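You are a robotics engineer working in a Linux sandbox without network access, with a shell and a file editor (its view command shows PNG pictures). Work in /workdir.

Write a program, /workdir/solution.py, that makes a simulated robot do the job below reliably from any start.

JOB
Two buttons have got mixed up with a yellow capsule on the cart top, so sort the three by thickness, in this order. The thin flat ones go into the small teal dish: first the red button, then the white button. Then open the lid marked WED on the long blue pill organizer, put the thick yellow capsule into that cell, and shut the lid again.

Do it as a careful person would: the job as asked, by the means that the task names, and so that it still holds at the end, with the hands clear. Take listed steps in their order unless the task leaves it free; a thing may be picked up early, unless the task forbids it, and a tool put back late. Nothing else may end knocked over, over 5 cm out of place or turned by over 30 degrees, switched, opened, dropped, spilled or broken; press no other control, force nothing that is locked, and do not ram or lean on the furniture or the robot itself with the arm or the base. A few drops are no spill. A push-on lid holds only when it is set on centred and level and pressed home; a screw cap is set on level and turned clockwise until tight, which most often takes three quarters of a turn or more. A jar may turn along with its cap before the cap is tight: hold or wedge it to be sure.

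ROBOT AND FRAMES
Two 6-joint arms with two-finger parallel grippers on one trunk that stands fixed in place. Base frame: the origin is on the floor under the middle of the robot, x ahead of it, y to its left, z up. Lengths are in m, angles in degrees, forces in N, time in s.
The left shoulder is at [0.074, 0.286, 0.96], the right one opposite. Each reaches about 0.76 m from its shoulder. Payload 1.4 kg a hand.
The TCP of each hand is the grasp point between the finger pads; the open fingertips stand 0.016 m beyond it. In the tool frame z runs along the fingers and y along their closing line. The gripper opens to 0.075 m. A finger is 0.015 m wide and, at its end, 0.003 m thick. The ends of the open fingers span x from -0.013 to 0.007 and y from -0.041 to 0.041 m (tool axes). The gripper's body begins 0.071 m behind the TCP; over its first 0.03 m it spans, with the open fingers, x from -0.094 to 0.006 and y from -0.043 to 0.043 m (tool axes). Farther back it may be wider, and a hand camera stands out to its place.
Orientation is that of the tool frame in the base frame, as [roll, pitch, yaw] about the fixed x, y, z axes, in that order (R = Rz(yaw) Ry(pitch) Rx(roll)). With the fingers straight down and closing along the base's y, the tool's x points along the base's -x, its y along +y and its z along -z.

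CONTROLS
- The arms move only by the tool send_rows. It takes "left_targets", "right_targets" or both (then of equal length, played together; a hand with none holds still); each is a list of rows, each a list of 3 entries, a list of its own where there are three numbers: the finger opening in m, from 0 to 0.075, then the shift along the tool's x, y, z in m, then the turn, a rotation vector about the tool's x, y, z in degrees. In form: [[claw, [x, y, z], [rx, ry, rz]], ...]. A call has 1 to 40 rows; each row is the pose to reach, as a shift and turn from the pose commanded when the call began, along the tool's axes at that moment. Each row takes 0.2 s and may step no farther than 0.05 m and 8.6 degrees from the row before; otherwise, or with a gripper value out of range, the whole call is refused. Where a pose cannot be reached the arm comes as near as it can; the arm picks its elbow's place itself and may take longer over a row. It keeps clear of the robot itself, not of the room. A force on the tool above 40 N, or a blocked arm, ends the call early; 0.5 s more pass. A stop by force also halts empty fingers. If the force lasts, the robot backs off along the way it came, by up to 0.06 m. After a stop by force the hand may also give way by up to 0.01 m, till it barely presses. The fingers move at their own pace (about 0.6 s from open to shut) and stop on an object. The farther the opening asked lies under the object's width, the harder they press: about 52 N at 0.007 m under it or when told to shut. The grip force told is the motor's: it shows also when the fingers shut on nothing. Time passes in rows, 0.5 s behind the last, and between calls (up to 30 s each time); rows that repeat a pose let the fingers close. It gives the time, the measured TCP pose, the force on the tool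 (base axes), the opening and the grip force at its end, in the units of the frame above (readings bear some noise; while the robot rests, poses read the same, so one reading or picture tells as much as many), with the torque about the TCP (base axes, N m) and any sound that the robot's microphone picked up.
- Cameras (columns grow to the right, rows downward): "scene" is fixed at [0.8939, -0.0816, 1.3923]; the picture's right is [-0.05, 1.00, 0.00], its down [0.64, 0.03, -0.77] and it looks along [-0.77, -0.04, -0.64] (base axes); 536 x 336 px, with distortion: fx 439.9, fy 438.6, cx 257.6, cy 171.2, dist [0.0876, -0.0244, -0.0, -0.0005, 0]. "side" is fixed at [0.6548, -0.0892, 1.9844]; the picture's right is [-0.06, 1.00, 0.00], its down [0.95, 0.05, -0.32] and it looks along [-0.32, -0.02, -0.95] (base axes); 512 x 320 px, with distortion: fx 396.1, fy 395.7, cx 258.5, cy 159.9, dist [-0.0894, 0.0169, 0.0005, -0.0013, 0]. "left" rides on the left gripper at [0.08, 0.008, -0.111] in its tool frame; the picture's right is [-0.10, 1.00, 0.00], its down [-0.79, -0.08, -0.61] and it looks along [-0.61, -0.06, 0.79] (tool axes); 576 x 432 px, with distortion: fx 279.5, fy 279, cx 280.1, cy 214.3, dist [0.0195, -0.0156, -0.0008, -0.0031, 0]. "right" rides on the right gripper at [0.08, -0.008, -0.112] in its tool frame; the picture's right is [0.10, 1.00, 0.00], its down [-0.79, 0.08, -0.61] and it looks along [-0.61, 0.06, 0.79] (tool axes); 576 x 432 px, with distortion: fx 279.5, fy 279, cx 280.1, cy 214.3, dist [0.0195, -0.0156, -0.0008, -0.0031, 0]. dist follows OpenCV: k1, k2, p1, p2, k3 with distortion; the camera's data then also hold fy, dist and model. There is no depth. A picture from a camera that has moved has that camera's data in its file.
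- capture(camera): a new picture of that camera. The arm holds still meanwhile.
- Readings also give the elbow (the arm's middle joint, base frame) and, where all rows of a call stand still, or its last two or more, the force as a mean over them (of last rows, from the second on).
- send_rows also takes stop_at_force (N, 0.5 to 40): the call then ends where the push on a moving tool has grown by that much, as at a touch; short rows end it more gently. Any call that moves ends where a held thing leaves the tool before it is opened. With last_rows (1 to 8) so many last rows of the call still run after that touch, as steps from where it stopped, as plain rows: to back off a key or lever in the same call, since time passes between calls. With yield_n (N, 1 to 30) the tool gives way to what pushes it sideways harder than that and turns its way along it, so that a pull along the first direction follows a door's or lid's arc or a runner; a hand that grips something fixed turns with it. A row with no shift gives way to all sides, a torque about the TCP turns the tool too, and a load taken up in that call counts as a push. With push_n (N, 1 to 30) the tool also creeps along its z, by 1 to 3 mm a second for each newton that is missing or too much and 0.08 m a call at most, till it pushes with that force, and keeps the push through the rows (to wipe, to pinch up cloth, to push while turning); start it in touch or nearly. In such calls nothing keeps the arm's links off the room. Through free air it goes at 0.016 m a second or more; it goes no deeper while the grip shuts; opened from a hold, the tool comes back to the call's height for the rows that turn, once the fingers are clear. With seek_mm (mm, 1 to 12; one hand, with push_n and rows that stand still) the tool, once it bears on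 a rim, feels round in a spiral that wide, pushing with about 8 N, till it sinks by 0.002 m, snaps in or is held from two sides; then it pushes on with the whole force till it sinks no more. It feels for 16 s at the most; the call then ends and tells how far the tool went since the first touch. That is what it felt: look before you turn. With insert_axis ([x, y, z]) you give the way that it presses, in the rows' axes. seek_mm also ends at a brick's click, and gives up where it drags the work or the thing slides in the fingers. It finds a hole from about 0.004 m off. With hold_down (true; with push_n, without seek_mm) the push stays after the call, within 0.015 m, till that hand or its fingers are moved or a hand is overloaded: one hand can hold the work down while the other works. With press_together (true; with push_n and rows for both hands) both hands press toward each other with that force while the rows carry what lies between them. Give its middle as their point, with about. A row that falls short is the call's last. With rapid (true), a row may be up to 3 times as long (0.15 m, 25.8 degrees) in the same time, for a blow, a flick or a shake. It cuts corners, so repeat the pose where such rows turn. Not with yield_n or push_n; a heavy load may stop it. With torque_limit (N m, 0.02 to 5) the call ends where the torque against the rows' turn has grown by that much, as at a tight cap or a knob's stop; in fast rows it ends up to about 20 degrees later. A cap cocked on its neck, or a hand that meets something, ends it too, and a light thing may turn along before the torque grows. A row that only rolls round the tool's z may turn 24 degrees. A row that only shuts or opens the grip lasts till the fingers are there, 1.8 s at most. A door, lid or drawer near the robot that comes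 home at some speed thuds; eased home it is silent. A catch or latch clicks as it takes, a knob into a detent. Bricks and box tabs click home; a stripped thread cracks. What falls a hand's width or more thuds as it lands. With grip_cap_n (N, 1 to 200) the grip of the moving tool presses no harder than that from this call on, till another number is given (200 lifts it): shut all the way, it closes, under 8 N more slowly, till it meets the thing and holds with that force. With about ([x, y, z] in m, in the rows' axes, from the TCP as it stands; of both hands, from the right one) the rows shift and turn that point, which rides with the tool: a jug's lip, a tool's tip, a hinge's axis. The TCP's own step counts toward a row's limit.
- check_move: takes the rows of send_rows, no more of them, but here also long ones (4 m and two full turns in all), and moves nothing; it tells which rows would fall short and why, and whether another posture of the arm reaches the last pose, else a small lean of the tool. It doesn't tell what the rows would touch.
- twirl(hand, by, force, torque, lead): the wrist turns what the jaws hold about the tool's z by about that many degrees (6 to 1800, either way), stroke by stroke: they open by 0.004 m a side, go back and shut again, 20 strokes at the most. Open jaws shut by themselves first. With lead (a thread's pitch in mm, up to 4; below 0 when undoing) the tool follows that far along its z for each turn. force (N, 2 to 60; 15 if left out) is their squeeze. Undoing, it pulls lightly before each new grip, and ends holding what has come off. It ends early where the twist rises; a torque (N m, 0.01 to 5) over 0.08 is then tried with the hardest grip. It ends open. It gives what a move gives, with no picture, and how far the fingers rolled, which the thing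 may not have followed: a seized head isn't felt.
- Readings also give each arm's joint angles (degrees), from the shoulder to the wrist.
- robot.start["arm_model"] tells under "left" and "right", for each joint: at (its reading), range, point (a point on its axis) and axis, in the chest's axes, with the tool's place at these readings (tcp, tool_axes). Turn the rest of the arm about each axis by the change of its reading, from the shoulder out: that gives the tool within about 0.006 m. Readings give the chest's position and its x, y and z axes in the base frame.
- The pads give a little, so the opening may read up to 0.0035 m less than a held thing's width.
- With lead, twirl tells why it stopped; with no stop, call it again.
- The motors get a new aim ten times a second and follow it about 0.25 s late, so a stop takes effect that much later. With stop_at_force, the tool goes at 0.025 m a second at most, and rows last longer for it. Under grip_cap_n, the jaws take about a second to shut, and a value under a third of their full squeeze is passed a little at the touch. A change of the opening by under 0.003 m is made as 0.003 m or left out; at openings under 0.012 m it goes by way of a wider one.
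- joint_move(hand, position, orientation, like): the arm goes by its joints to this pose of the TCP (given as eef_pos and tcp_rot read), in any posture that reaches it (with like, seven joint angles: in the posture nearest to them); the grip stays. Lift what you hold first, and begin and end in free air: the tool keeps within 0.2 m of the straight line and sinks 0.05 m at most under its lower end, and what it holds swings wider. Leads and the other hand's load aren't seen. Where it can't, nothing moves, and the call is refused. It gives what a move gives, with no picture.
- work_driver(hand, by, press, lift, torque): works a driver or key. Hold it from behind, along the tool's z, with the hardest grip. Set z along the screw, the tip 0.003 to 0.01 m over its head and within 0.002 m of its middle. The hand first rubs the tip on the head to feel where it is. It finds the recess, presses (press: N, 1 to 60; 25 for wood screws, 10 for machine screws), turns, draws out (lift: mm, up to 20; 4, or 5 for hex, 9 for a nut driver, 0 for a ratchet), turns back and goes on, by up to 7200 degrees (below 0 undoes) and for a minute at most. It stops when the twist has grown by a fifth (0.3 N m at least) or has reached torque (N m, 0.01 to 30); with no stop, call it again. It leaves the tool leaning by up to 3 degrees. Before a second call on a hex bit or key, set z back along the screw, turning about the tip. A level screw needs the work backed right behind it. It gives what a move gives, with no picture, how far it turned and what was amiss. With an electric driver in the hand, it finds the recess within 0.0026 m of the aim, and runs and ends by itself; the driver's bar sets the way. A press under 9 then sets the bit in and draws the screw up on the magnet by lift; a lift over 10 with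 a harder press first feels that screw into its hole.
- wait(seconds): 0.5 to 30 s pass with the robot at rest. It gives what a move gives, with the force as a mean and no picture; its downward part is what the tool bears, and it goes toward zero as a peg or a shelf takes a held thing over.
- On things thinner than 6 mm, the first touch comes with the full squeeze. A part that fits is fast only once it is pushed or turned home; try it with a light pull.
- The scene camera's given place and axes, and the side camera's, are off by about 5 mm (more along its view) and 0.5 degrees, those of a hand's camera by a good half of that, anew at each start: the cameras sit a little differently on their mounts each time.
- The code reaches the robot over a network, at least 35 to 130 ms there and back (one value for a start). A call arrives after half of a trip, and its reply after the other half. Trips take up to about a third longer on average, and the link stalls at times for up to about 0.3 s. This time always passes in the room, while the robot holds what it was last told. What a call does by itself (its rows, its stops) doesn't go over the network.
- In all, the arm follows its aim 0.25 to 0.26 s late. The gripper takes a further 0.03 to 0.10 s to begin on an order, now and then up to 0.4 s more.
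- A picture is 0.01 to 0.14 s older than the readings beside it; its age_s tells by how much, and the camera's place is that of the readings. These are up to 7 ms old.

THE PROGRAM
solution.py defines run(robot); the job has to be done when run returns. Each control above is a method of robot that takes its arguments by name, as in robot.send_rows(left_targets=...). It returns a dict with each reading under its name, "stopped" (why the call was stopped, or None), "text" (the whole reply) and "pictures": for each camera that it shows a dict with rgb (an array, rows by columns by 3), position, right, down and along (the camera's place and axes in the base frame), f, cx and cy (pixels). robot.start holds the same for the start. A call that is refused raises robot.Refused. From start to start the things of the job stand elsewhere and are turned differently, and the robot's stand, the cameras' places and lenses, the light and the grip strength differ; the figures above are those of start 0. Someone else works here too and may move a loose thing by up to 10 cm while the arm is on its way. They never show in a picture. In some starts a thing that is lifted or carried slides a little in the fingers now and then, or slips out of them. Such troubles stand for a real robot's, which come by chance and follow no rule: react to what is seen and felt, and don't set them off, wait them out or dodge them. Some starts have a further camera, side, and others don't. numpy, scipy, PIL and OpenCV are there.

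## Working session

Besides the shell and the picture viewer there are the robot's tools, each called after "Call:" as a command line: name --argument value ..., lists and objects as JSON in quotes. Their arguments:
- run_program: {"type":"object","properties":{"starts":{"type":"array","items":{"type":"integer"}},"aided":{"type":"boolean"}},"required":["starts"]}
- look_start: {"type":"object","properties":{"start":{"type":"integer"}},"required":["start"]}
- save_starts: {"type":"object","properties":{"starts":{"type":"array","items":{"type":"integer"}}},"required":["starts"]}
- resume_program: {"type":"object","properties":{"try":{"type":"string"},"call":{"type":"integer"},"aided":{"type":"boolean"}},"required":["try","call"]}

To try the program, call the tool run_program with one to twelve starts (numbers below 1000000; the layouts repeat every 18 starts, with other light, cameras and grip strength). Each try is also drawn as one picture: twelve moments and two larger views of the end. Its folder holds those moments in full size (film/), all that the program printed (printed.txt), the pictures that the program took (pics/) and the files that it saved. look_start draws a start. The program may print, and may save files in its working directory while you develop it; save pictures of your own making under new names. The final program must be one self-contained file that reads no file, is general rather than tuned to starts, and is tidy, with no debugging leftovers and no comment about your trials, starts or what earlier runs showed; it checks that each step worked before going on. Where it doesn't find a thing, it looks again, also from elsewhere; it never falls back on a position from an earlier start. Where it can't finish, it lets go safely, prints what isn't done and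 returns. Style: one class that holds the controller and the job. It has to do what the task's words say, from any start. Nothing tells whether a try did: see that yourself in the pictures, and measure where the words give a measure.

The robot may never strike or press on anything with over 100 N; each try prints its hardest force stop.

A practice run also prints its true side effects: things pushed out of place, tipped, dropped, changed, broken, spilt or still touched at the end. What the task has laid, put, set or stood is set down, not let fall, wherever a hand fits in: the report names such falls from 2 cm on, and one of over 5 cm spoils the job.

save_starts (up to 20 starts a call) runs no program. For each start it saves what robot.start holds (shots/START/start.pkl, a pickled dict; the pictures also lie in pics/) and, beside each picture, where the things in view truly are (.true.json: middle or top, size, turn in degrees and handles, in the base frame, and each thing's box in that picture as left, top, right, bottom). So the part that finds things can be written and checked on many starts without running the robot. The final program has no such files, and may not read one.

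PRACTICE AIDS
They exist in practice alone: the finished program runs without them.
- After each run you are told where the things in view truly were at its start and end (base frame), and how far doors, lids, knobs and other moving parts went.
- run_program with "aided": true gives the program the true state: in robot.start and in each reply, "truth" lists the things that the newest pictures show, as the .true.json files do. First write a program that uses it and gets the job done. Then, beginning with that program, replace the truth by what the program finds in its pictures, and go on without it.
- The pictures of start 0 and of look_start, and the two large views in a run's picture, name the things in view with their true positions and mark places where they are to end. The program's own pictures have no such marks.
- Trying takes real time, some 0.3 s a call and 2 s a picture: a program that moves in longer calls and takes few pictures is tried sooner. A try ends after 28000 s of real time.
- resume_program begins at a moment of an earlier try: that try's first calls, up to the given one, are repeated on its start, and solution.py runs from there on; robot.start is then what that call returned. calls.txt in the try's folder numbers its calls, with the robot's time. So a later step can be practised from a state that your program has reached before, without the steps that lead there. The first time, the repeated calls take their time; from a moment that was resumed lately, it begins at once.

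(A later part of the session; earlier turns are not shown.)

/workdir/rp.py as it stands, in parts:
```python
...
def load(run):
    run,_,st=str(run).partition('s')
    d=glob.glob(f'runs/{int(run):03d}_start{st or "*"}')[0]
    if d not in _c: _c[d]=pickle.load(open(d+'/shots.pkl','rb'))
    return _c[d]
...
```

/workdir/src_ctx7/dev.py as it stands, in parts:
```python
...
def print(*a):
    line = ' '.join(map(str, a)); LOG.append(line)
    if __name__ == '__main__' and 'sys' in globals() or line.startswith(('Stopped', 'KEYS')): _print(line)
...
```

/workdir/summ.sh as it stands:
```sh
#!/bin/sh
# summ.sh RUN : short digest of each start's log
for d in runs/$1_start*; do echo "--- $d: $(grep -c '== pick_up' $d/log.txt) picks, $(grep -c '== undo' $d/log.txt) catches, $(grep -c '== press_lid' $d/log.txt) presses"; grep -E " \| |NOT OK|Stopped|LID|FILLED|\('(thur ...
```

```bash
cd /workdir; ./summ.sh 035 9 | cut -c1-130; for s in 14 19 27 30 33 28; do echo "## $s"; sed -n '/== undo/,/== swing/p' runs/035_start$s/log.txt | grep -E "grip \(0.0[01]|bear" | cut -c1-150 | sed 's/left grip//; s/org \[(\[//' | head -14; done
```

```text
--- runs/035_start14: 4 picks, 1 catches, 2 presses
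   #59 | ["right hand out of reach, approached as far as the arm can: row 1 (row 1: the arm can't take that pose from this posture
   LID 0 org [([0.47, -0.023, 0.812], -90.0, 0)] lid [-0.0] 
   #122 |  stopped in row 1 (left hand): the held thing left the tool; 
   LID 112 org [([0.475, -0.023, 0.812], -92.0, 0)] lid [110.0] 
   FILLED True 182 [([0.474, -0.024, 0.809], -178.0)]
   LID 112 org [([0.475, -0.023, 0.812], -92.0, 0)] lid [110.0] 
   LID 0 org [([0.475, -0.023, 0.812], -92.0, 0)] lid [10.7] 
   #182 | ['heard: click']  click
--- runs/035_start19: 3 picks, 1 catches, 1 presses
   LID 0 org [([0.47, 0.106, 0.812], -90.0, 0)] lid [-0.0] 
   LID 112 org [([0.475, 0.106, 0.812], -92.0, 0)] lid [110.0] 
   FILLED True 135 [([0.473, 0.108, 0.809], 153.0)]
   LID 112 org [([0.475, 0.106, 0.812], -92.0, 0)] lid [110.0] 
   LID 0 org [([0.475, 0.106, 0.812], -92.0, 0)] lid [8.6] 
   #155 | ['heard: click']  click
--- runs/035_start27: 3 picks, 1 catches, 2 presses
   LID 0 org [([0.426, 0.12, 0.812], -90.0, 0)] lid [-0.0] 
   #97 |  stopped in row 2 (left hand): the held thing left the tool; 
   LID 106 org [([0.433, 0.12, 0.812], -92.0, 0)] lid [105.1] 
   FILLED True 175 [([0.439, 0.122, 0.808], 0.0)]
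   LID 106 org [([0.433, 0.12, 0.812], -92.0, 0)] lid [105.1] 
   LID 0 org [([0.433, 0.12, 0.812], -92.0, 0)] lid [15.0] 
   #166 | ['heard: click']  click
--- runs/035_start28: 4 picks, 1 catches, 2 presses
   LID 0 org [([0.44, 0.07, 0.812], -90.0, 0)] lid [-0.0] 
   #103 |  stopped in row 2 (left hand): the held thing left the tool; 
   LID 108 org [([0.445, 0.07, 0.812], -91.0, 0)] lid [107.7] 
   #134 |  stopped in row 8 (left hand): the held thing left the tool; 
   FILLED True 108 [([0.436, 0.071, 0.809], -174.0)]
   LID 108 org [([0.445, 0.07, 0.812], -91.0, 0)] lid [107.7] 
   LID 0 org [([0.445, 0.07, 0.812], -91.0, 0)] lid [21.7] 
   #173 | ['heard: click']  click
--- runs/035_start30: 3 picks, 1 catches, 2 presses
   LID 0 org [([0.478, 0.07, 0.812], -90.0, 0)] lid [-0.0] 
   #96 |  stopped in row 3 (left hand): the held thing left the tool; 
   LID 112 org [([0.484, 0.071, 0.812], -92.0, 0)] lid [108.8] 
   FILLED True 172 [([0.482, 0.071, 0.809], 0.0)]
   LID 110 org [([0.484, 0.071, 0.812], -92.0, 0)] lid [108.8] 
   LID 0 org [([0.484, 0.071, 0.812], -92.0, 0)] lid [7.9] 
   #166 | ['heard: click']  click
--- runs/035_start33: 4 picks, 1 catches, 2 presses
   LID 0 org [([0.52, 0.103, 0.812], -90.0, 0)] lid [-0.0] 
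   #112 |  stopped in row 2 (left hand): the held thing left the tool; 
   LID 110 org [([0.528, 0.102, 0.812], -93.0, 0)] lid [108.2] 
   FILLED True 166 [([0.523, 0.103, 0.809], 179.0)]
   LID 112 org [([0.528, 0.102, 0.812], -93.0, 0)] lid [108.2] 
   LID 0 org [([0.528, 0.102, 0.812], -93.0, 0)] lid [9.0] 
   #177 | ['heard: click']  click
## 14
#119 bear left [ -0.  -0. -11.] F [-0.5, 0.6, 8.4] tip [-30.7 -22.7  17.4] 0.471, -0.023, 0.812], -90.0, 0)] lid [-0.0] 
#120  (0.0165, 55.0) -> 0.0175 5.1 tip [-30.8 -23.2  18.5] 0.472, -0.023, 0.812], -91.0, 0)] lid [-0.0] 
#121  (0.013, 55.0) -> 0.0137 5.4 tip [-30.7 -23.9  20.1] 0.473, -0.023, 0.812], -91.0, 0)] lid [0.0] 
#124  (0.0095, 55.0) -> 0.0101 0.3 tip [-27.9 -24.8  28.7] 0.474, -0.024, 0.812], -92.0, 0)] lid [4.9] 
## 19
#87 bear left [ -0.  -0. -11.] F [0.9, -1.1, 7.1] tip [-29.1 -22.1  18.7] 0.472, 0.106, 0.812], -91.0, 0)] lid [-0.0] 
#88  (0.0165, 55.0) -> 0.0166 3.3 tip [-28.9 -22.8  20.5] 0.472, 0.106, 0.812], -91.0, 0)] lid [-0.0] 
#89  (0.013, 55.0) -> 0.0143 7.9 tip [-28.7 -23.2  21.4] 0.473, 0.106, 0.812], -91.0, 0)] lid [0.1] 
#90  (0.0095, 55.0) -> 0.0097 7.2 tip [-28.1 -23.4  22.8] 0.475, 0.106, 0.812], -92.0, 0)] lid [6.4] 
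#91  (0.006, 55.0) -> 0.0092 23.1 tip [-27.9 -23.1  23.4] 0.475, 0.106, 0.812], -92.0, 0)] lid [6.4] 
#92  (0.0025, 55.0) -> 0.0084 52.2 tip [-28.1 -23.2  23.3] 0.475, 0.106, 0.812], -92.0, 0)] lid [6.3] 
## 27
#94 bear left [ -0.  -0. -11.] F [1.9, -0.1, 5.8] tip [-27.8 -23.2  19.6] 0.428, 0.12, 0.812], -91.0, 0)] lid [-0.0] 
#95  (0.0165, 55.0) -> 0.0178 4.4 tip [-27.6 -23.1  20.9] 0.429, 0.12, 0.812], -91.0, 0)] lid [-0.0] 
#96  (0.013, 55.0) -> 0.0137 6.0 tip [-27.7 -24.2  22.4] 0.43, 0.119, 0.812], -92.0, 0)] lid [0.0] 
#99  (0.0095, 55.0) -> 0.0101 0.1 tip [-25.4 -22.9  28.4] 0.432, 0.119, 0.812], -92.0, 0)] lid [5.3] 
## 30
#93 bear left [ -0.  -0. -11.] F [1.7, -1.4, 6.7] tip [-29.4 -22.6  19.7] 0.481, 0.07, 0.812], -91.0, 0)] lid [-0.0] 
#94  (0.0165, 55.0) -> 0.0174 3.4 tip [-28.4 -22.3  20.8] 0.481, 0.07, 0.812], -91.0, 0)] lid [-0.0] 
#95  (0.013, 55.0) -> 0.0136 6.5 tip [-28.5 -23.5  22. ] 0.482, 0.07, 0.812], -91.0, 0)] lid [0.0] 
#98  (0.0095, 55.0) -> 0.0101 0.0 tip [-27.2 -23.3  27.6] 0.484, 0.07, 0.812], -92.0, 0)] lid [5.0] 
## 33
#109 bear left [ -0.  -0. -11.] F [0.5, -0.1, 10.1] tip [-28.3 -24.5  17.9] 0.522, 0.103, 0.812], -91.0, 0)] lid [-0.0] 
#110  (0.0165, 55.0) -> 0.0166 4.2 tip [-28.6 -24.1  19.4] 0.524, 0.103, 0.812], -91.0, 0)] lid [-0.0] 
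#111  (0.013, 55.0) -> 0.0138 6.1 tip [-28.1 -24.   20.1] 0.524, 0.102, 0.812], -92.0, 0)] lid [0.0] 
#114  (0.0095, 55.0) -> 0.0099 0.1 tip [-25.5 -24.6  28.5] 0.527, 0.102, 0.812], -93.0, 0)] lid [4.9] 
## 28
#100 bear left [ -0.  -0. -11.] F [-0.9, -0.2, 7.3] tip [-27.3 -20.   17.6] 0.441, 0.07, 0.812], -90.0, 0)] lid [-0.0] 
#101  (0.0165, 55.0) -> 0.0172 5.0 tip [-27.  -20.7  18.7] 0.441, 0.07, 0.812], -90.0, 0)] lid [-0.0] 
#102  (0.013, 55.0) -> 0.0139 11.0 tip [-27.4 -21.4  19.4] 0.442, 0.07, 0.812], -90.0, 0)] lid [0.2] 
#105  (0.0095, 55.0) -> 0.0099 0.1 tip [-24.7 -21.7  24.6] 0.445, 0.07, 0.812], -92.0, 0)] lid [3.9] 
```

View /workdir/runs/035_start14/film.png

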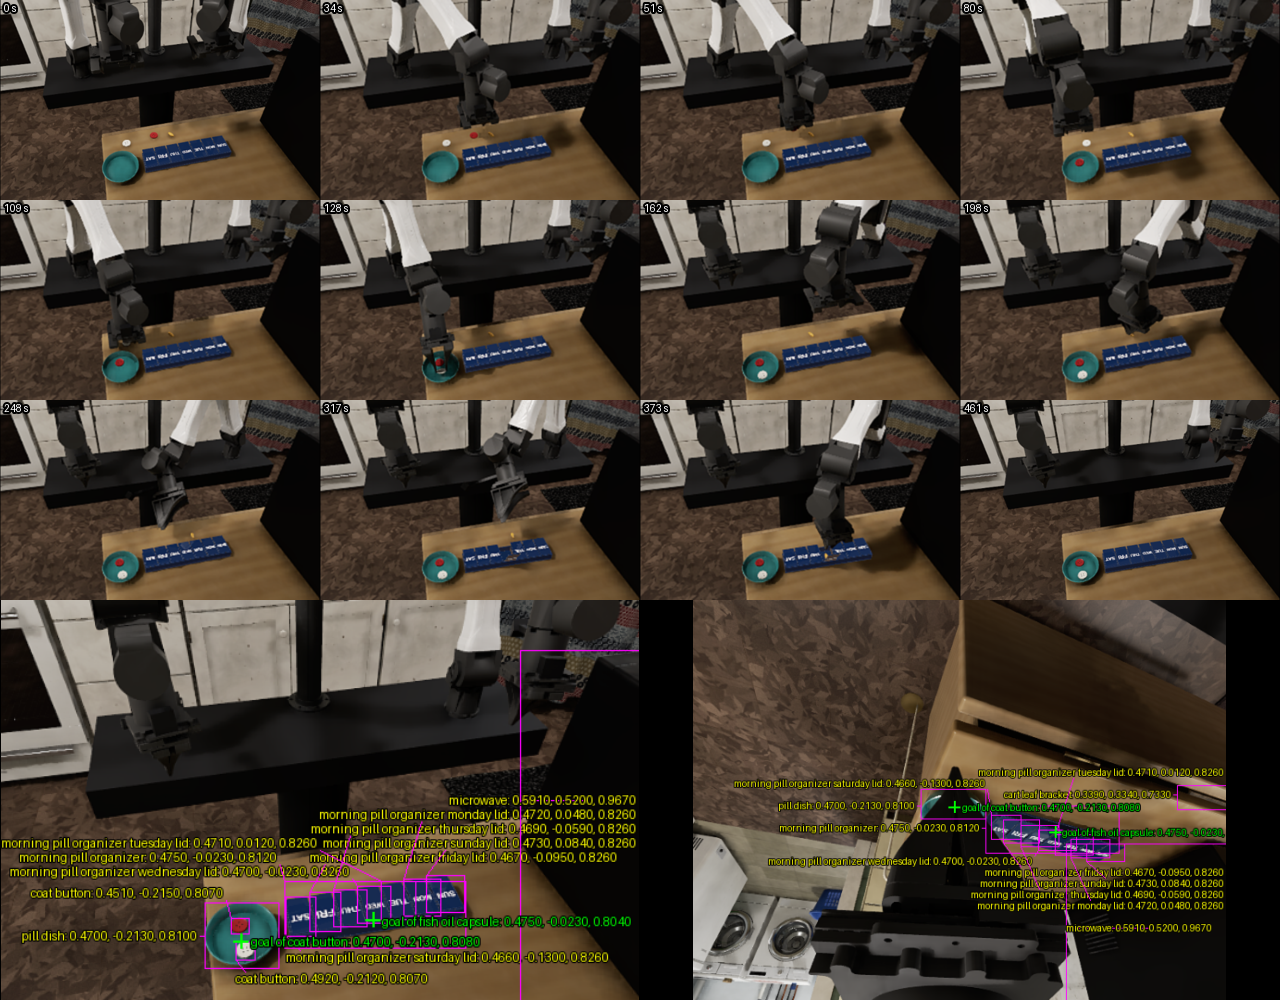

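```bash
cd /workdir; sed -n '/== fill_cell/,/FILLED/p' runs/035_start28/log.txt | cut -c1-175 | sed 's/org \[(.*//' ; echo; grep -B6 -A8 "#59 |" runs/035_start14/log.txt | cut -c1-260
```

```text
== fill_cell #123
== pick_up capsule #123
   plan left {'gap': 0.04, 'room': 0.104, 'merit': 12.0, 'left_over': 24.552} lean 10 head 0
#124 t=303.6 left tip to [360.6 156.4 120. ] miss [-0.3 -0.3 -4. ] 0.5deg F [2.6, -1.0, 0.7] 
#125 look left err [ -8.4 -12.8   0.5  -0.4  -3.4  -0.6] A org[-2.7 -7.3] red[ 3.5 -1.9] cap[-0.9 -1.4]
   plan left {'name': 'capsule', 'gap': 0.034, 'heading': -4.619, 'lean': 28.0, 'room': 0.013, 'merit': 8.644, 'left_over': 48.267} lean 28 head -5
   plan right {'name': 'capsule', 'gap': 0.034, 'heading': -4.619, 'lean': 36.0, 'room': 0.017, 'merit': 7.444, 'left_over': 12.278} lean 36 head -5
   plan left {'gap': 0.01, 'room': 0.057, 'merit': 5.4, 'left_over': 50.286} lean 22 head -1
   plan right {'gap': 0.01, 'room': 0.057, 'merit': 5.4, 'left_over': 20.877} lean 22 head -1
#126 left grip (0.034,) -> 0.0337 0.1 tip [-81.9  92.7 114.3] 
#127 t=311.1 left tip to [380.4 156.3  45. ] miss [-1.   1.2 -1. ] 0.6deg F [0.1, 0.1, 1.9] 
#128 look left err [ -7.9 -12.    4.   -0.1  -3.   -0.5] A org[-2.6 -8.1] cap[-1.7 -0.7]
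#129 t=314.4 left tip to [379.7 156.2  20. ] miss [-0.1  0.7  0.2] 0.4deg F [0.0, 0.1, 1.2] 
#130 look left err [ -7.1 -11.5   4.1  -0.2  -2.7  -0.3] A org[-3.  -8.5] cap[-1.6 -0.3]
#131 t=316.8 left tip to [379.4 156.2  10. ] miss [ 0.1  0.6 -0.1] 0.3deg F [-0.3, -0.8, 2.4] 
#132 t=318.8 left tip to [379.4 156.2  -3. ] miss [ 0.7 -0.   6. ] 0.4deg F [-0.9, 0.5, 6.6] 
#133 left grip (np.float64(0.0145),) -> 0.0149 1.1 tip [-62.1  92.7   3. ] 
   #134 |  stopped in row 8 (left hand): the held thing left the tool; the commanded pose is now the  
#136 relax left F [0.4, -0.3, -0.2] 
#136 left grip (np.float64(0.0085), 7.0) -> 0.0092 0.1 tip [-60.4  92.9   3.2] 
#137 left grip (np.float64(0.013900000000000001),) -> 0.0142 0.1 tip [-60.4  92.9   3.2] 
#138 left grip (np.float64(0.0079), 7.0) -> 0.0076 2.8 tip [-60.3  93.1   3.2] 
#139 t=330.2 left tip to [382.9 155.4  40. ] miss [-1.6  0.5 -3. ] 0.4deg F [0.8, 1.2, -2.4] 
   plan left {'gap': 0.01, 'room': 0.057, 'merit': 5.4, 'left_over': 52.178} lean 22 head -1
== put_in_cell capsule #139
   plan left {'gap': 0.01, 'room': 0.057, 'merit': 5.4, 'left_over': 52.178} lean 22 head -1
   #140 AT fish oil capsule [0.378, 0.07, 0.844] 175.0
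#140 t=334.5 left tip to [377.   62.4  40. ] miss [-0.5  0.2  4.1] 0.6deg F [-2.0, 2.6, -0.7] 
#141 look left err [ -7.3 -12.3   2.9  -0.6  -2.3  -0.4] A org[-2.8 -7.7]
   #142 AT fish oil capsule [0.443, 0.07, 0.842] 176.0
#142 t=337.6 left tip to [440.2  62.4  40. ] miss [ 2.3 -0.4  1.1] 0.3deg F [-3.3, 2.5, 0.9] 
#143 t=339.3 left tip to [440.2  62.4  40. ] miss [-0.   0.7 -2.8] 0.3deg F [3.3, -2.4, -0.3] 
#144 t=340.9 left tip to [440.2  62.4  40. ] miss [ 0.5 -0.1 -0.8] 0.1deg F [3.4, -1.8, -0.3] 
#145 look left err [ -7.5 -12.1   2.5  -0.5  -2.5  -0.6] A org[-2.6 -7.9]
#146 t=343.0 left tip to [440.4  62.1  33. ] miss [-0.1 -0.4  2.2] 0.4deg F [-1.3, 1.2, 1.1] 
#147 t=344.6 left tip to [440.4  62.1  33. ] miss [-0.5  0.1 -1. ] 0.2deg F [-1.5, 0.3, 1.2] 
#148 t=346.2 left tip to [440.4  62.1  33. ] miss [-0.3  0.1 -1. ] 0.2deg F [-0.9, 1.4, 1.2] 
#149 t=347.8 left tip to [440.4  62.1  33. ] miss [ 0.2  1.1 -1.1] 0.3deg F [-0.7, 1.0, 0.2] 
#150 t=350.2 left tip to [440.4  62.1  13. ] miss [-0.5 -0.2  2.1] 0.1deg F [-0.5, 0.2, 1.4] 
   #151 AT fish oil capsule [0.436, 0.071, 0.809] -174.0
#151 left grip (0.014,) -> 0.0135 0.1 tip [-2.8  0.5 13.8] 
#152 t=354.2 left tip to [439.6  62.6  53.8] miss [ 0.9 -0.3  0. ] 0.3deg F [0.3, -0.6, -2.2] 
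   plan left {'gap': 0.014, 'room': 0.07, 'merit': 12.0, 'left_over': 14.115} lean 10 head 0
#153 t=358.5 left tip to [422.4  62.1 120. ] miss [-1.3  0.4  1.1] 0.7deg F [-4.7, 2.8, -1.6] 
#154 look left err [ -9.5 -11.8   1.7  -0.8  -3.6  -0.8] A org[-1.7 -6.9] dis[ 1.2 -2.2] red[ 3.  -2.6] whi[ 2.4 -3.8]
   FILLED True 108 [([0.436, 0.071, 0.809], -174.0)]

#54 t=125.8 right tip to [ 483.6 -209.6   40. ] miss [ 1.3 -0.1  2.4] 0.5deg F [-0.7, -0.2, -1.4] 
#55 look right err [-5.8  1.3  0.9  0.3  1.7  0.7] A org[-1.5  4.7] dis[-1.3 -1.9]
#56 t=128.3 right tip to [ 482.3 -210.2   18. ] miss [ 0.2 -0.1 -0. ] 0.1deg F [-1.4, 0.3, 2.3] 
   #57 AT coat button [0.49, -0.212, 0.809] 95.0
#57 t=130.3 right tip to [ 482.3 -210.2    3. ] miss [5.1 1.5 7.9] 1.5deg F [-0.6, -0.6, 5.5] 
#58 t=132.1 right tip to [ 482.3 -210.2    1.6] miss [5.1 1.9 8.4] 1.6deg F [-2.8, -1.0, 4.3] 
   #59 | ["right hand out of reach, approached as far as the arm can: row 1 (row 1: the arm can't take that pose from this posture; short by 0.0 m and 3.0 degrees)"]  
#61 relax right F [-0.4, 0.3, 0.2] org [([0.47, -0.023, 0.812], -90.0, 0)] lid [-0.0] 
#61 right grip (0.034,) -> 0.0335 0.0 tip [  20.7 -189.9   12.5] 
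#62 t=137.7 right tip to [ 489.5 -208.1   52.5] miss [ 0.3 -1.2 -2.5] 0.4deg F [-0.5, 0.4, -2.2] 
   plan right {'gap': 0.034, 'room': 0.101, 'merit': 12.0, 'left_over': 22.84} lean 10 head 0
#63 t=144.7 right tip to [ 467.6 -208.2  120. ] miss [-0.9  0.7  1.4] 0.3deg F [-5.6, -0.9, -1.9] 
#64 look right err [-7.7  1.5  6.   1.2 -0.3  0.4] A org[-2.1  4.2] dis[-0.1 -0.7] red[ 0.2 -1. ] whi[ 0.5 -0.6]
== open_lid #64
#65 t=152.9 right tip to [ 260. -280.  150.] miss [1.  0.9 1.8] 0.8deg F [2.5, 1.5, 1.4] 
```

```bash
cd /workdir; for f in runs/02[4-9]_*/log.txt runs/03[35]_*/log.txt; do echo "$(echo $f | sed 's/runs.0//; s/_start/s/; s/.log.txt//') $(grep -E "grip \(.*, 7.0\)" $f | sed 's/.*float64(\([0-9.]\{6\}\).*-> \([0-9.]*\) \([0-9.]*\) .*/[\1 \2 \3]/' | tr '\n' ' ')"; done | grep "\["
```

```text
24s0 [0.0085 0.0082 7.5] 
24s1 [0.0085 0.0083 6.9] 
24s3 [0.0085 0.0088 4.5] [0.0085 0.0086 5.7] 
27s2 [0.0085 0.0088 3.9] [0.0085 0.0081 6.2] 
27s4 [0.0085 0.0091 2.5] 
27s5 [0.0085 0.0084 5.7] 
27s6 [0.0085 0.0092 4.2] 
29s10 [0.0085 0.0089 4.5] 
29s11 [0.0085 0.009 4.0] 
29s12 [0.0085 0.0154 5.3] [0.0085 0.0084 7.6] 
29s13 [0.0085 0.0091 3.3] 
29s7 [0.0085 0.0088 4.3] 
33s10 [0.0085 0.0085 3.8] 
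33s14 [0.0085 0.0086 4.0] [0.0085 0.0101 0.0] [0.0079 0.0082 5.5] 
33s15 [0.0085 0.0081 7.9] [0.0085 0.0082 4.5] 
33s16 [0.0085 0.0086 3.1] 
33s17 [0.0085 0.0092 2.9] 
33s7 [0.0085 0.0086 2.5] 
33s8 [0.0085 0.0087 5.5] 
35s14 [0.0085 0.009 3.4] [0.0085 0.009 3.1] 
35s19 [0.0085 0.0092 0.0] [0.0079 0.0069 2.9] 
35s27 [0.0085 0.0091 0.1] [0.0079 0.0072 5.3] 
35s28 [0.0085 0.0092 0.1] [0.0079 0.0076 2.8] 
35s30 [0.0085 0.0088 1.3] [0.0079 0.0075 14.0] 
35s33 [0.0085 0.0083 4.1] [0.0085 0.0083 4.6] 
```

```bash
cd /workdir; cat > /tmp/a.py <<'EOF'
exec(open('rp.py').read().split("if __name__")[0])
import re
for r in ('33s7','33s8','33s16','33s17','35s14','35s19','35s27','35s28','35s30','35s33'):
    S,shots,M=load(r)
    g=[(s[0],s[3]['reading']['left_finger_gap'],s[3]['reading']['left_grasp_force']) for s in shots if 0.004<s[3]['reading']['left_finger_gap']<0.012]
    t=open(glob.glob(f'runs/0{r[:2]}_start{r[3:]}/log.txt')[0]).read()
    e=np.array([(float(b)-float(a))*1000 for a,b,f in re.findall(r'left grip \((?:np.float64\()?([0-9.]+)\)?,\) -> ([0-9.]+) ([0-9.]+)',t) if float(f)<0.5 and float(a)<0.07])
    print(r,g,'free',round(e.mean(),2),round(e.std(),2),len(e), re.findall(r'left grip \(0.0, 20.0\) -> ([0-9.]+ [0-9.]+)',t))
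EOF
python /tmp/a.py | grep -v "^  "; grep -h -B1 -A3 "0.0085), 7.0" runs/035_start{19,27,30}/log.txt | cut -c1-120 | sed 's/org.*//'
```

```text
33s7 [(116, 0.0088, 3.7), (119, 0.0088, 2.7)] free 0.02 0.22 8 ['0.0 19.5']
33s8 [(134, 0.0084, 5.1), (136, 0.0084, 5.2)] free 0.27 0.21 9 ['0.0 0.0']
33s16 [(132, 0.0086, 3.4), (135, 0.0086, 4.0)] free 0.04 0.43 8 ['0.0 16.4']
33s17 [(130, 0.0092, 2.2), (133, 0.0092, 2.4)] free 0.12 0.34 8 ['0.0 28.2']
35s14 [(154, 0.009, 2.3), (156, 0.009, 2.8)] free -0.08 0.21 12 ['0.0 16.2', '0.0 16.2', '0.0 16.3']
35s19 [(127, 0.0069, 2.8), (129, 0.0069, 2.7)] free 0.32 0.26 9 ['0.0 35.9', '0.0 35.9']
35s27 [(136, 0.0072, 6.0), (139, 0.0072, 5.6)] free 0.32 0.08 9 ['0.0 3.2', '0.0 4.3', '0.0 3.4']
35s28 [(141, 0.0076, 2.7), (145, 0.0076, 2.8)] free -0.21 0.21 9 ['0.0 18.5', '0.0 18.7', '0.0 18.5']
35s30 [(135, 0.0077, 7.6), (138, 0.0077, 8.1)] free 0.09 0.2 9 ['0.0 20.4', '0.0 20.1', '0.0 20.2']
35s33 [(150, 0.0083, 4.4), (152, 0.0083, 3.9)] free 0.03 0.18 11 ['0.0 6.7', '0.0 6.0', '0.0 6.3']
#121 left grip (np.float64(0.0145),) -> 0.0144 0.1 tip [-90.1  -0.6   4.4] 
#122 left grip (np.float64(0.0085), 7.0) -> 0.0092 0.0 tip [-90.2  -0.7   4.4] 
#123 left grip (np.float64(0.013900000000000001),) -> 0.0141 0.2 tip [-90.7   0.7   4.4] 
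#124 left grip (np.float64(0.0079), 7.0) -> 0.0069 2.9 tip [-90.8   0.2   4.4] 
#125 t=301.2 left tip to [388.3 109.1  40. ] miss [ 1.7 -0.5  2.6] 0.3deg F [-0.3, -0.7, -1.3] 
--
#130 left grip (np.float64(0.0145),) -> 0.0144 0.7 tip [-75.9  57.2   1.8] 
#131 left grip (np.float64(0.0085), 7.0) -> 0.0091 0.1 tip [-74.9  57.6   1.6] 
#132 left grip (np.float64(0.013900000000000001),) -> 0.0142 0.0 tip [-74.8  59.1   2.4] 
#133 left grip (np.float64(0.0079), 7.0) -> 0.0072 5.3 tip [-74.9  58.    2.5] 
#134 t=321.3 left tip to [359.1 189.7  40. ] miss [-0.3  0.7 -1.3] 0.1deg F [0.4, -0.4, -1.4] 
--
#129 left grip (np.float64(0.0145),) -> 0.0141 0.6 tip [-75.5  73.1   2.1] 
#130 left grip (np.float64(0.0085), 7.0) -> 0.0088 1.3 tip [-74.8  73.3   2. ] 
#131 left grip (np.float64(0.013900000000000001),) -> 0.0138 0.0 tip [-75.4  72.4   2. ] 
#132 left grip (np.float64(0.0079), 7.0) -> 0.0075 14.0 tip [-74.   71.9   2. ] 
#133 t=327.3 left tip to [405.  146.4  40. ] miss [-1.5  0.7 -1.3] 0.5deg F [0.7, 0.5, -2.1] 
```

```bash
cd /workdir; cat > /tmp/a.py <<'EOF'
exec(open('rp.py').read().split("if __name__")[0])
for r in ('35s19','35s27','35s28'):
    S,shots,M=load(r); last=None
    for s in shots:
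        T=[t for t in s[4] if 'capsule' in t['name']]
        if T and str(T[0])!=last: last=str(T[0]); print(r,s[0],last[:250])
EOF
python /tmp/a.py | grep -v "^  " | head -14; ls exp; grep -il "dent\|broke" runs/0[12]*/printed.txt runs/*/log.txt | head; for f in exp/e1[2-6].py; do echo "# $f"; head -c 700 $f; done
```

```text
35s19 0 {'name': 'fish oil capsule', 'centre': [0.385, 0.109, 0.805], 'size': [0.024, 0.01, 0.01], 'yaw': -159.0, 'tilt': 35, 'foot_top_z': [0.797, 0.812]}
35s19 127 {'name': 'fish oil capsule', 'centre': [0.412, 0.11, 0.838], 'size': [0.024, 0.01, 0.01], 'yaw': -179.0, 'tilt': 30, 'foot_top_z': [0.83, 0.847]}
35s19 129 {'name': 'fish oil capsule', 'centre': [0.473, 0.104, 0.842], 'size': [0.024, 0.01, 0.01], 'yaw': 179.0, 'tilt': 29, 'foot_top_z': [0.833, 0.85]}
35s19 138 {'name': 'fish oil capsule', 'centre': [0.473, 0.108, 0.809], 'size': [0.024, 0.01, 0.01], 'yaw': 153.0, 'tilt': 35, 'foot_top_z': [0.801, 0.816]}
35s27 0 {'name': 'fish oil capsule', 'centre': [0.359, 0.178, 0.805], 'size': [0.024, 0.01, 0.01], 'yaw': -10.0, 'tilt': 35, 'foot_top_z': [0.797, 0.812]}
35s27 136 {'name': 'fish oil capsule', 'centre': [0.367, 0.125, 0.839], 'size': [0.024, 0.01, 0.01], 'yaw': 0.0, 'tilt': 39, 'foot_top_z': [0.832, 0.847]}
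35s27 139 {'name': 'fish oil capsule', 'centre': [0.43, 0.117, 0.842], 'size': [0.024, 0.01, 0.01], 'yaw': -1.0, 'tilt': 40, 'foot_top_z': [0.835, 0.85]}
35s27 148 {'name': 'fish oil capsule', 'centre': [0.439, 0.122, 0.808], 'size': [0.024, 0.01, 0.01], 'yaw': 0.0, 'tilt': 112, 'foot_top_z': [0.801, 0.815]}
35s28 0 {'name': 'fish oil capsule', 'centre': [0.384, 0.165, 0.805], 'size': [0.024, 0.01, 0.01], 'yaw': 162.0, 'tilt': 35, 'foot_top_z': [0.797, 0.812]}
35s28 141 {'name': 'fish oil capsule', 'centre': [0.378, 0.07, 0.844], 'size': [0.024, 0.01, 0.01], 'yaw': 175.0, 'tilt': 35, 'foot_top_z': [0.836, 0.852]}
35s28 145 {'name': 'fish oil capsule', 'centre': [0.441, 0.071, 0.84], 'size': [0.024, 0.01, 0.01], 'yaw': 176.0, 'tilt': 36, 'foot_top_z': [0.832, 0.848]}
35s28 154 {'name': 'fish oil capsule', 'centre': [0.436, 0.071, 0.809], 'size': [0.024, 0.01, 0.01], 'yaw': -174.0, 'tilt': 35, 'foot_top_z': [0.801, 0.816]}
all.py
e1.py
e10.py
e11.py
e2.py
e20.py
e3.py
e4.py
e5.py
e6.py
e7.py
e8.py
e9.py
kin.py
lib.py
r1.py
show.py
# exp/e1[2-6].pyhead: cannot open 'exp/e1[2-6].py' for reading: No such file or directory
```

```bash
cd /workdir; cat > solution.py <<'EOF'
def run(robot):
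    def g(hand, gap, cap, rows=8):
        r = robot.send_rows(**{hand + '_targets': [[gap, [0,0,0], [0,0,0]]] * rows}, grip_cap_n=cap)
        return f"({r[hand+'_finger_gap']*1000:.1f} {r[hand+'_grasp_force']}{' STOP' if r['stopped'] else ''})"
    print('start', robot.start['left_finger_gap'])
    for gap in (0.0085, 0.0085, 0.0085, 0.0085, 0.0085, 0.0085, 0.0095, 0.0095, 0.0079, 0.0079, 0.0079, 0.0085, 0.0085, 0.0085):
        print(gap, g('left', gap, 7.0), g('left', gap + 0.006, 200.0, 3))
    for cap in (7.0, 200.0):
        g('right', 0.0145, 200.0, 3)
        print('free', cap, [(g('right', 0.0085, cap), g('right', 0.0145, 200.0, 3))[0] for _ in range(10)])
EOF
```

```text
(no output)
```

Call:
resume_program --try "035_start19" --call 121

```text
start 19: the program ran to its end; ended at 420 s after 70 calls; force stops 0; side effects: none; picture: runs/036_start19/film.png
truly, at the start (base frame, m): coat button middle [0.393, 0.035, 0.802], turned 26.0 degrees; pill dish middle [0.548, -0.111, 0.81], turned 45.0 degrees; coat button middle [0.356, -0.113, 0.802], turned -94.0 degrees; morning pill organizer wednesday lid middle [0.465, 0.106, 0.826], turned to -0.0 degrees (shut 0.0, open 110.0); fish oil capsule middle [0.385, 0.109, 0.805], turned -159.0 degrees; morning pill organizer wednesday cell top [0.47, 0.106, 0.804], turned -90.0 degrees; microwave power dial middle [0.383, 0.37, 1.04], turned to 180.0 degrees (shut 0.0, open 180.0); morning pill organizer tuesday lid middle [0.465, 0.142, 0.826], turned to -0.0 degrees (shut 0.0, open 110.0); morning pill organizer monday lid middle [0.465, 0.177, 0.826], turned to -0.0 degrees (shut 0.0, open 110.0); microwave timer middle [0.383, 0.37, 0.93], turned to 0.0 degrees (shut 0.0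, open 200.0); morning pill organizer sunday lid middle [0.465, 0.213, 0.826], turned to -0.0 degrees (shut 0.0, open 110.0); morning pill organizer thursday lid middle [0.465, 0.07, 0.826], turned to -0.0 degrees (shut 0.0, open 110.0); morning pill organizer middle [0.47, 0.106, 0.812], turned -90.0 degrees; morning pill organizer friday lid middle [0.465, 0.034, 0.826], turned to -0.0 degrees (shut 0.0, open 110.0); morning pill organizer saturday lid middle [0.465, -0.001, 0.826], turned to -0.0 degrees (shut 0.0, open 110.0); cart leaf bracket middle [0.339, 0.384, 0.733], turned to 0.0 degrees (shut 0.0, open 90.0)
truly, at the end (base frame, m): coat button middle [0.573, -0.111, 0.807], turned 26.0 degrees; pill dish middle [0.549, -0.111, 0.81], turned 45.0 degrees; coat button middle [0.537, -0.11, 0.807], turned -99.0 degrees; morning pill organizer wednesday lid middle [0.512, 0.105, 0.855], turned to 110.0 degrees (shut 0.0, open 110.0); fish oil capsule middle [0.385, 0.109, 0.805], turned -159.0 degrees; morning pill organizer wednesday cell top [0.475, 0.106, 0.804], turned -92.0 degrees; morning pill organizer middle [0.475, 0.106, 0.812], turned -92.0 degrees; morning pill organizer thursday lid middle [0.469, 0.07, 0.826], turned to -0.0 degrees (shut 0.0, open 110.0); morning pill organizer tuesday lid middle [0.471, 0.142, 0.826], turned to -0.0 degrees (shut 0.0, open 110.0); morning pill organizer friday lid middle [0.468, 0.035, 0.826], turned to -0.0 degrees (shut 0.0, open 110.0); morning pill organizer monday lid middle [0.472, 0.178, 0.826], turned to -0.0 degrees (shut 0.0, open 110.0); morning pill organizer saturday lid middle [0.467, -0.001, 0.826], turned to -0.0 degrees (shut 0.0, open 110.0); morning pill organizer sunday lid middle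 [0.473, 0.213, 0.826], turned to -0.0 degrees (shut 0.0, open 110.0); microwave timer middle [0.383, 0.37, 0.93], turned to 0.0 degrees (shut 0.0, open 200.0); cart leaf bracket middle [0.339, 0.384, 0.733], turned to 0.0 degrees (shut 0.0, open 90.0); microwave power dial middle [0.383, 0.37, 1.04], turned to 180.0 degrees (shut 0.0, open 180.0)
truly, parts that move: morning pill organizer wednesday lid turns from 0 (shut) to 110 (open) degrees: -0 at the start, -0 to 110 on the way, 110 at the end; microwave power dial turns from 0 (shut) to 180 (open) degrees: 180 at the start, 180 to 180 on the way, 180 at the end; morning pill organizer tuesday lid turns from 0 (shut) to 110 (open) degrees: -0 at the start, -0 to -0 on the way, -0 at the end; morning pill organizer monday lid turns from 0 (shut) to 110 (open) degrees: -0 at the start, -0 to -0 on the way, -0 at the end; microwave timer turns from 0 (shut) to 200 (open) degrees: 0 at the start, 0 to 0 on the way, 0 at the end; morning pill organizer sunday lid turns from 0 (shut) to 110 (open) degrees: -0 at the start, -0 to -0 on the way, -0 at the end; morning pill organizer thursday lid turns from 0 (shut) to 110 (open) degrees: -0 at the start, -0 to 0.1 on the way, -0 at the end; morning pill organizer friday lid turns from 0 (shut) to 110 (open) degrees: -0 at the start, -0 to -0 on the way, -0 at the end
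start 0.0144
0.0085 (9.2 0.1) (14.1 0.0)
0.0085 (7.6 0.9) (14.5 0.0)
0.0085 (8.9 0.1) (14.9 0.1)
0.0085 (7.6 0.1) (14.7 0.1)
0.0085 (9.2 0.1) (14.1 0.1)
0.0085 (10.0 0.1) (14.1 0.0)
0.0095 (10.0 0.1) (15.1 0.0)
0.0095 (10.6 0.0) (15.8 0.1)
0.0079 (9.5 0.0) (13.3 0.1)
0.0079 (8.9 0.1) (13.8 0.1)
0.0079 (7.3 1.4) (14.3 0.1)
0.0085 (7.9 0.1) (13.9 0.1)
0.0085 (10.0 0.0) (15.0 0.0)
0.0085 (8.5 0.2) (14.5 0.0)
free 7.0 ['(10.0 0.0)', '(7.9 0.0)', '(10.0 0.0)', '(10.0 0.0)', '(10.0 0.0)', '(10.0 0.1)', '(10.0 0.1)', '(10.0 0.1)', '(7.9 0.0)', '(7.9 0.1)']
free 200.0 ['(7.9 0.0)', '(7.9 0.0)', '(7.9 0.0)', '(7.8 0.2)', '(7.5 0.0)', '(9.0 0.0)', '(8.1 0.1)', '(8.1 0.0)', '(8.3 0.1)', '(8.5 0.0)']
```

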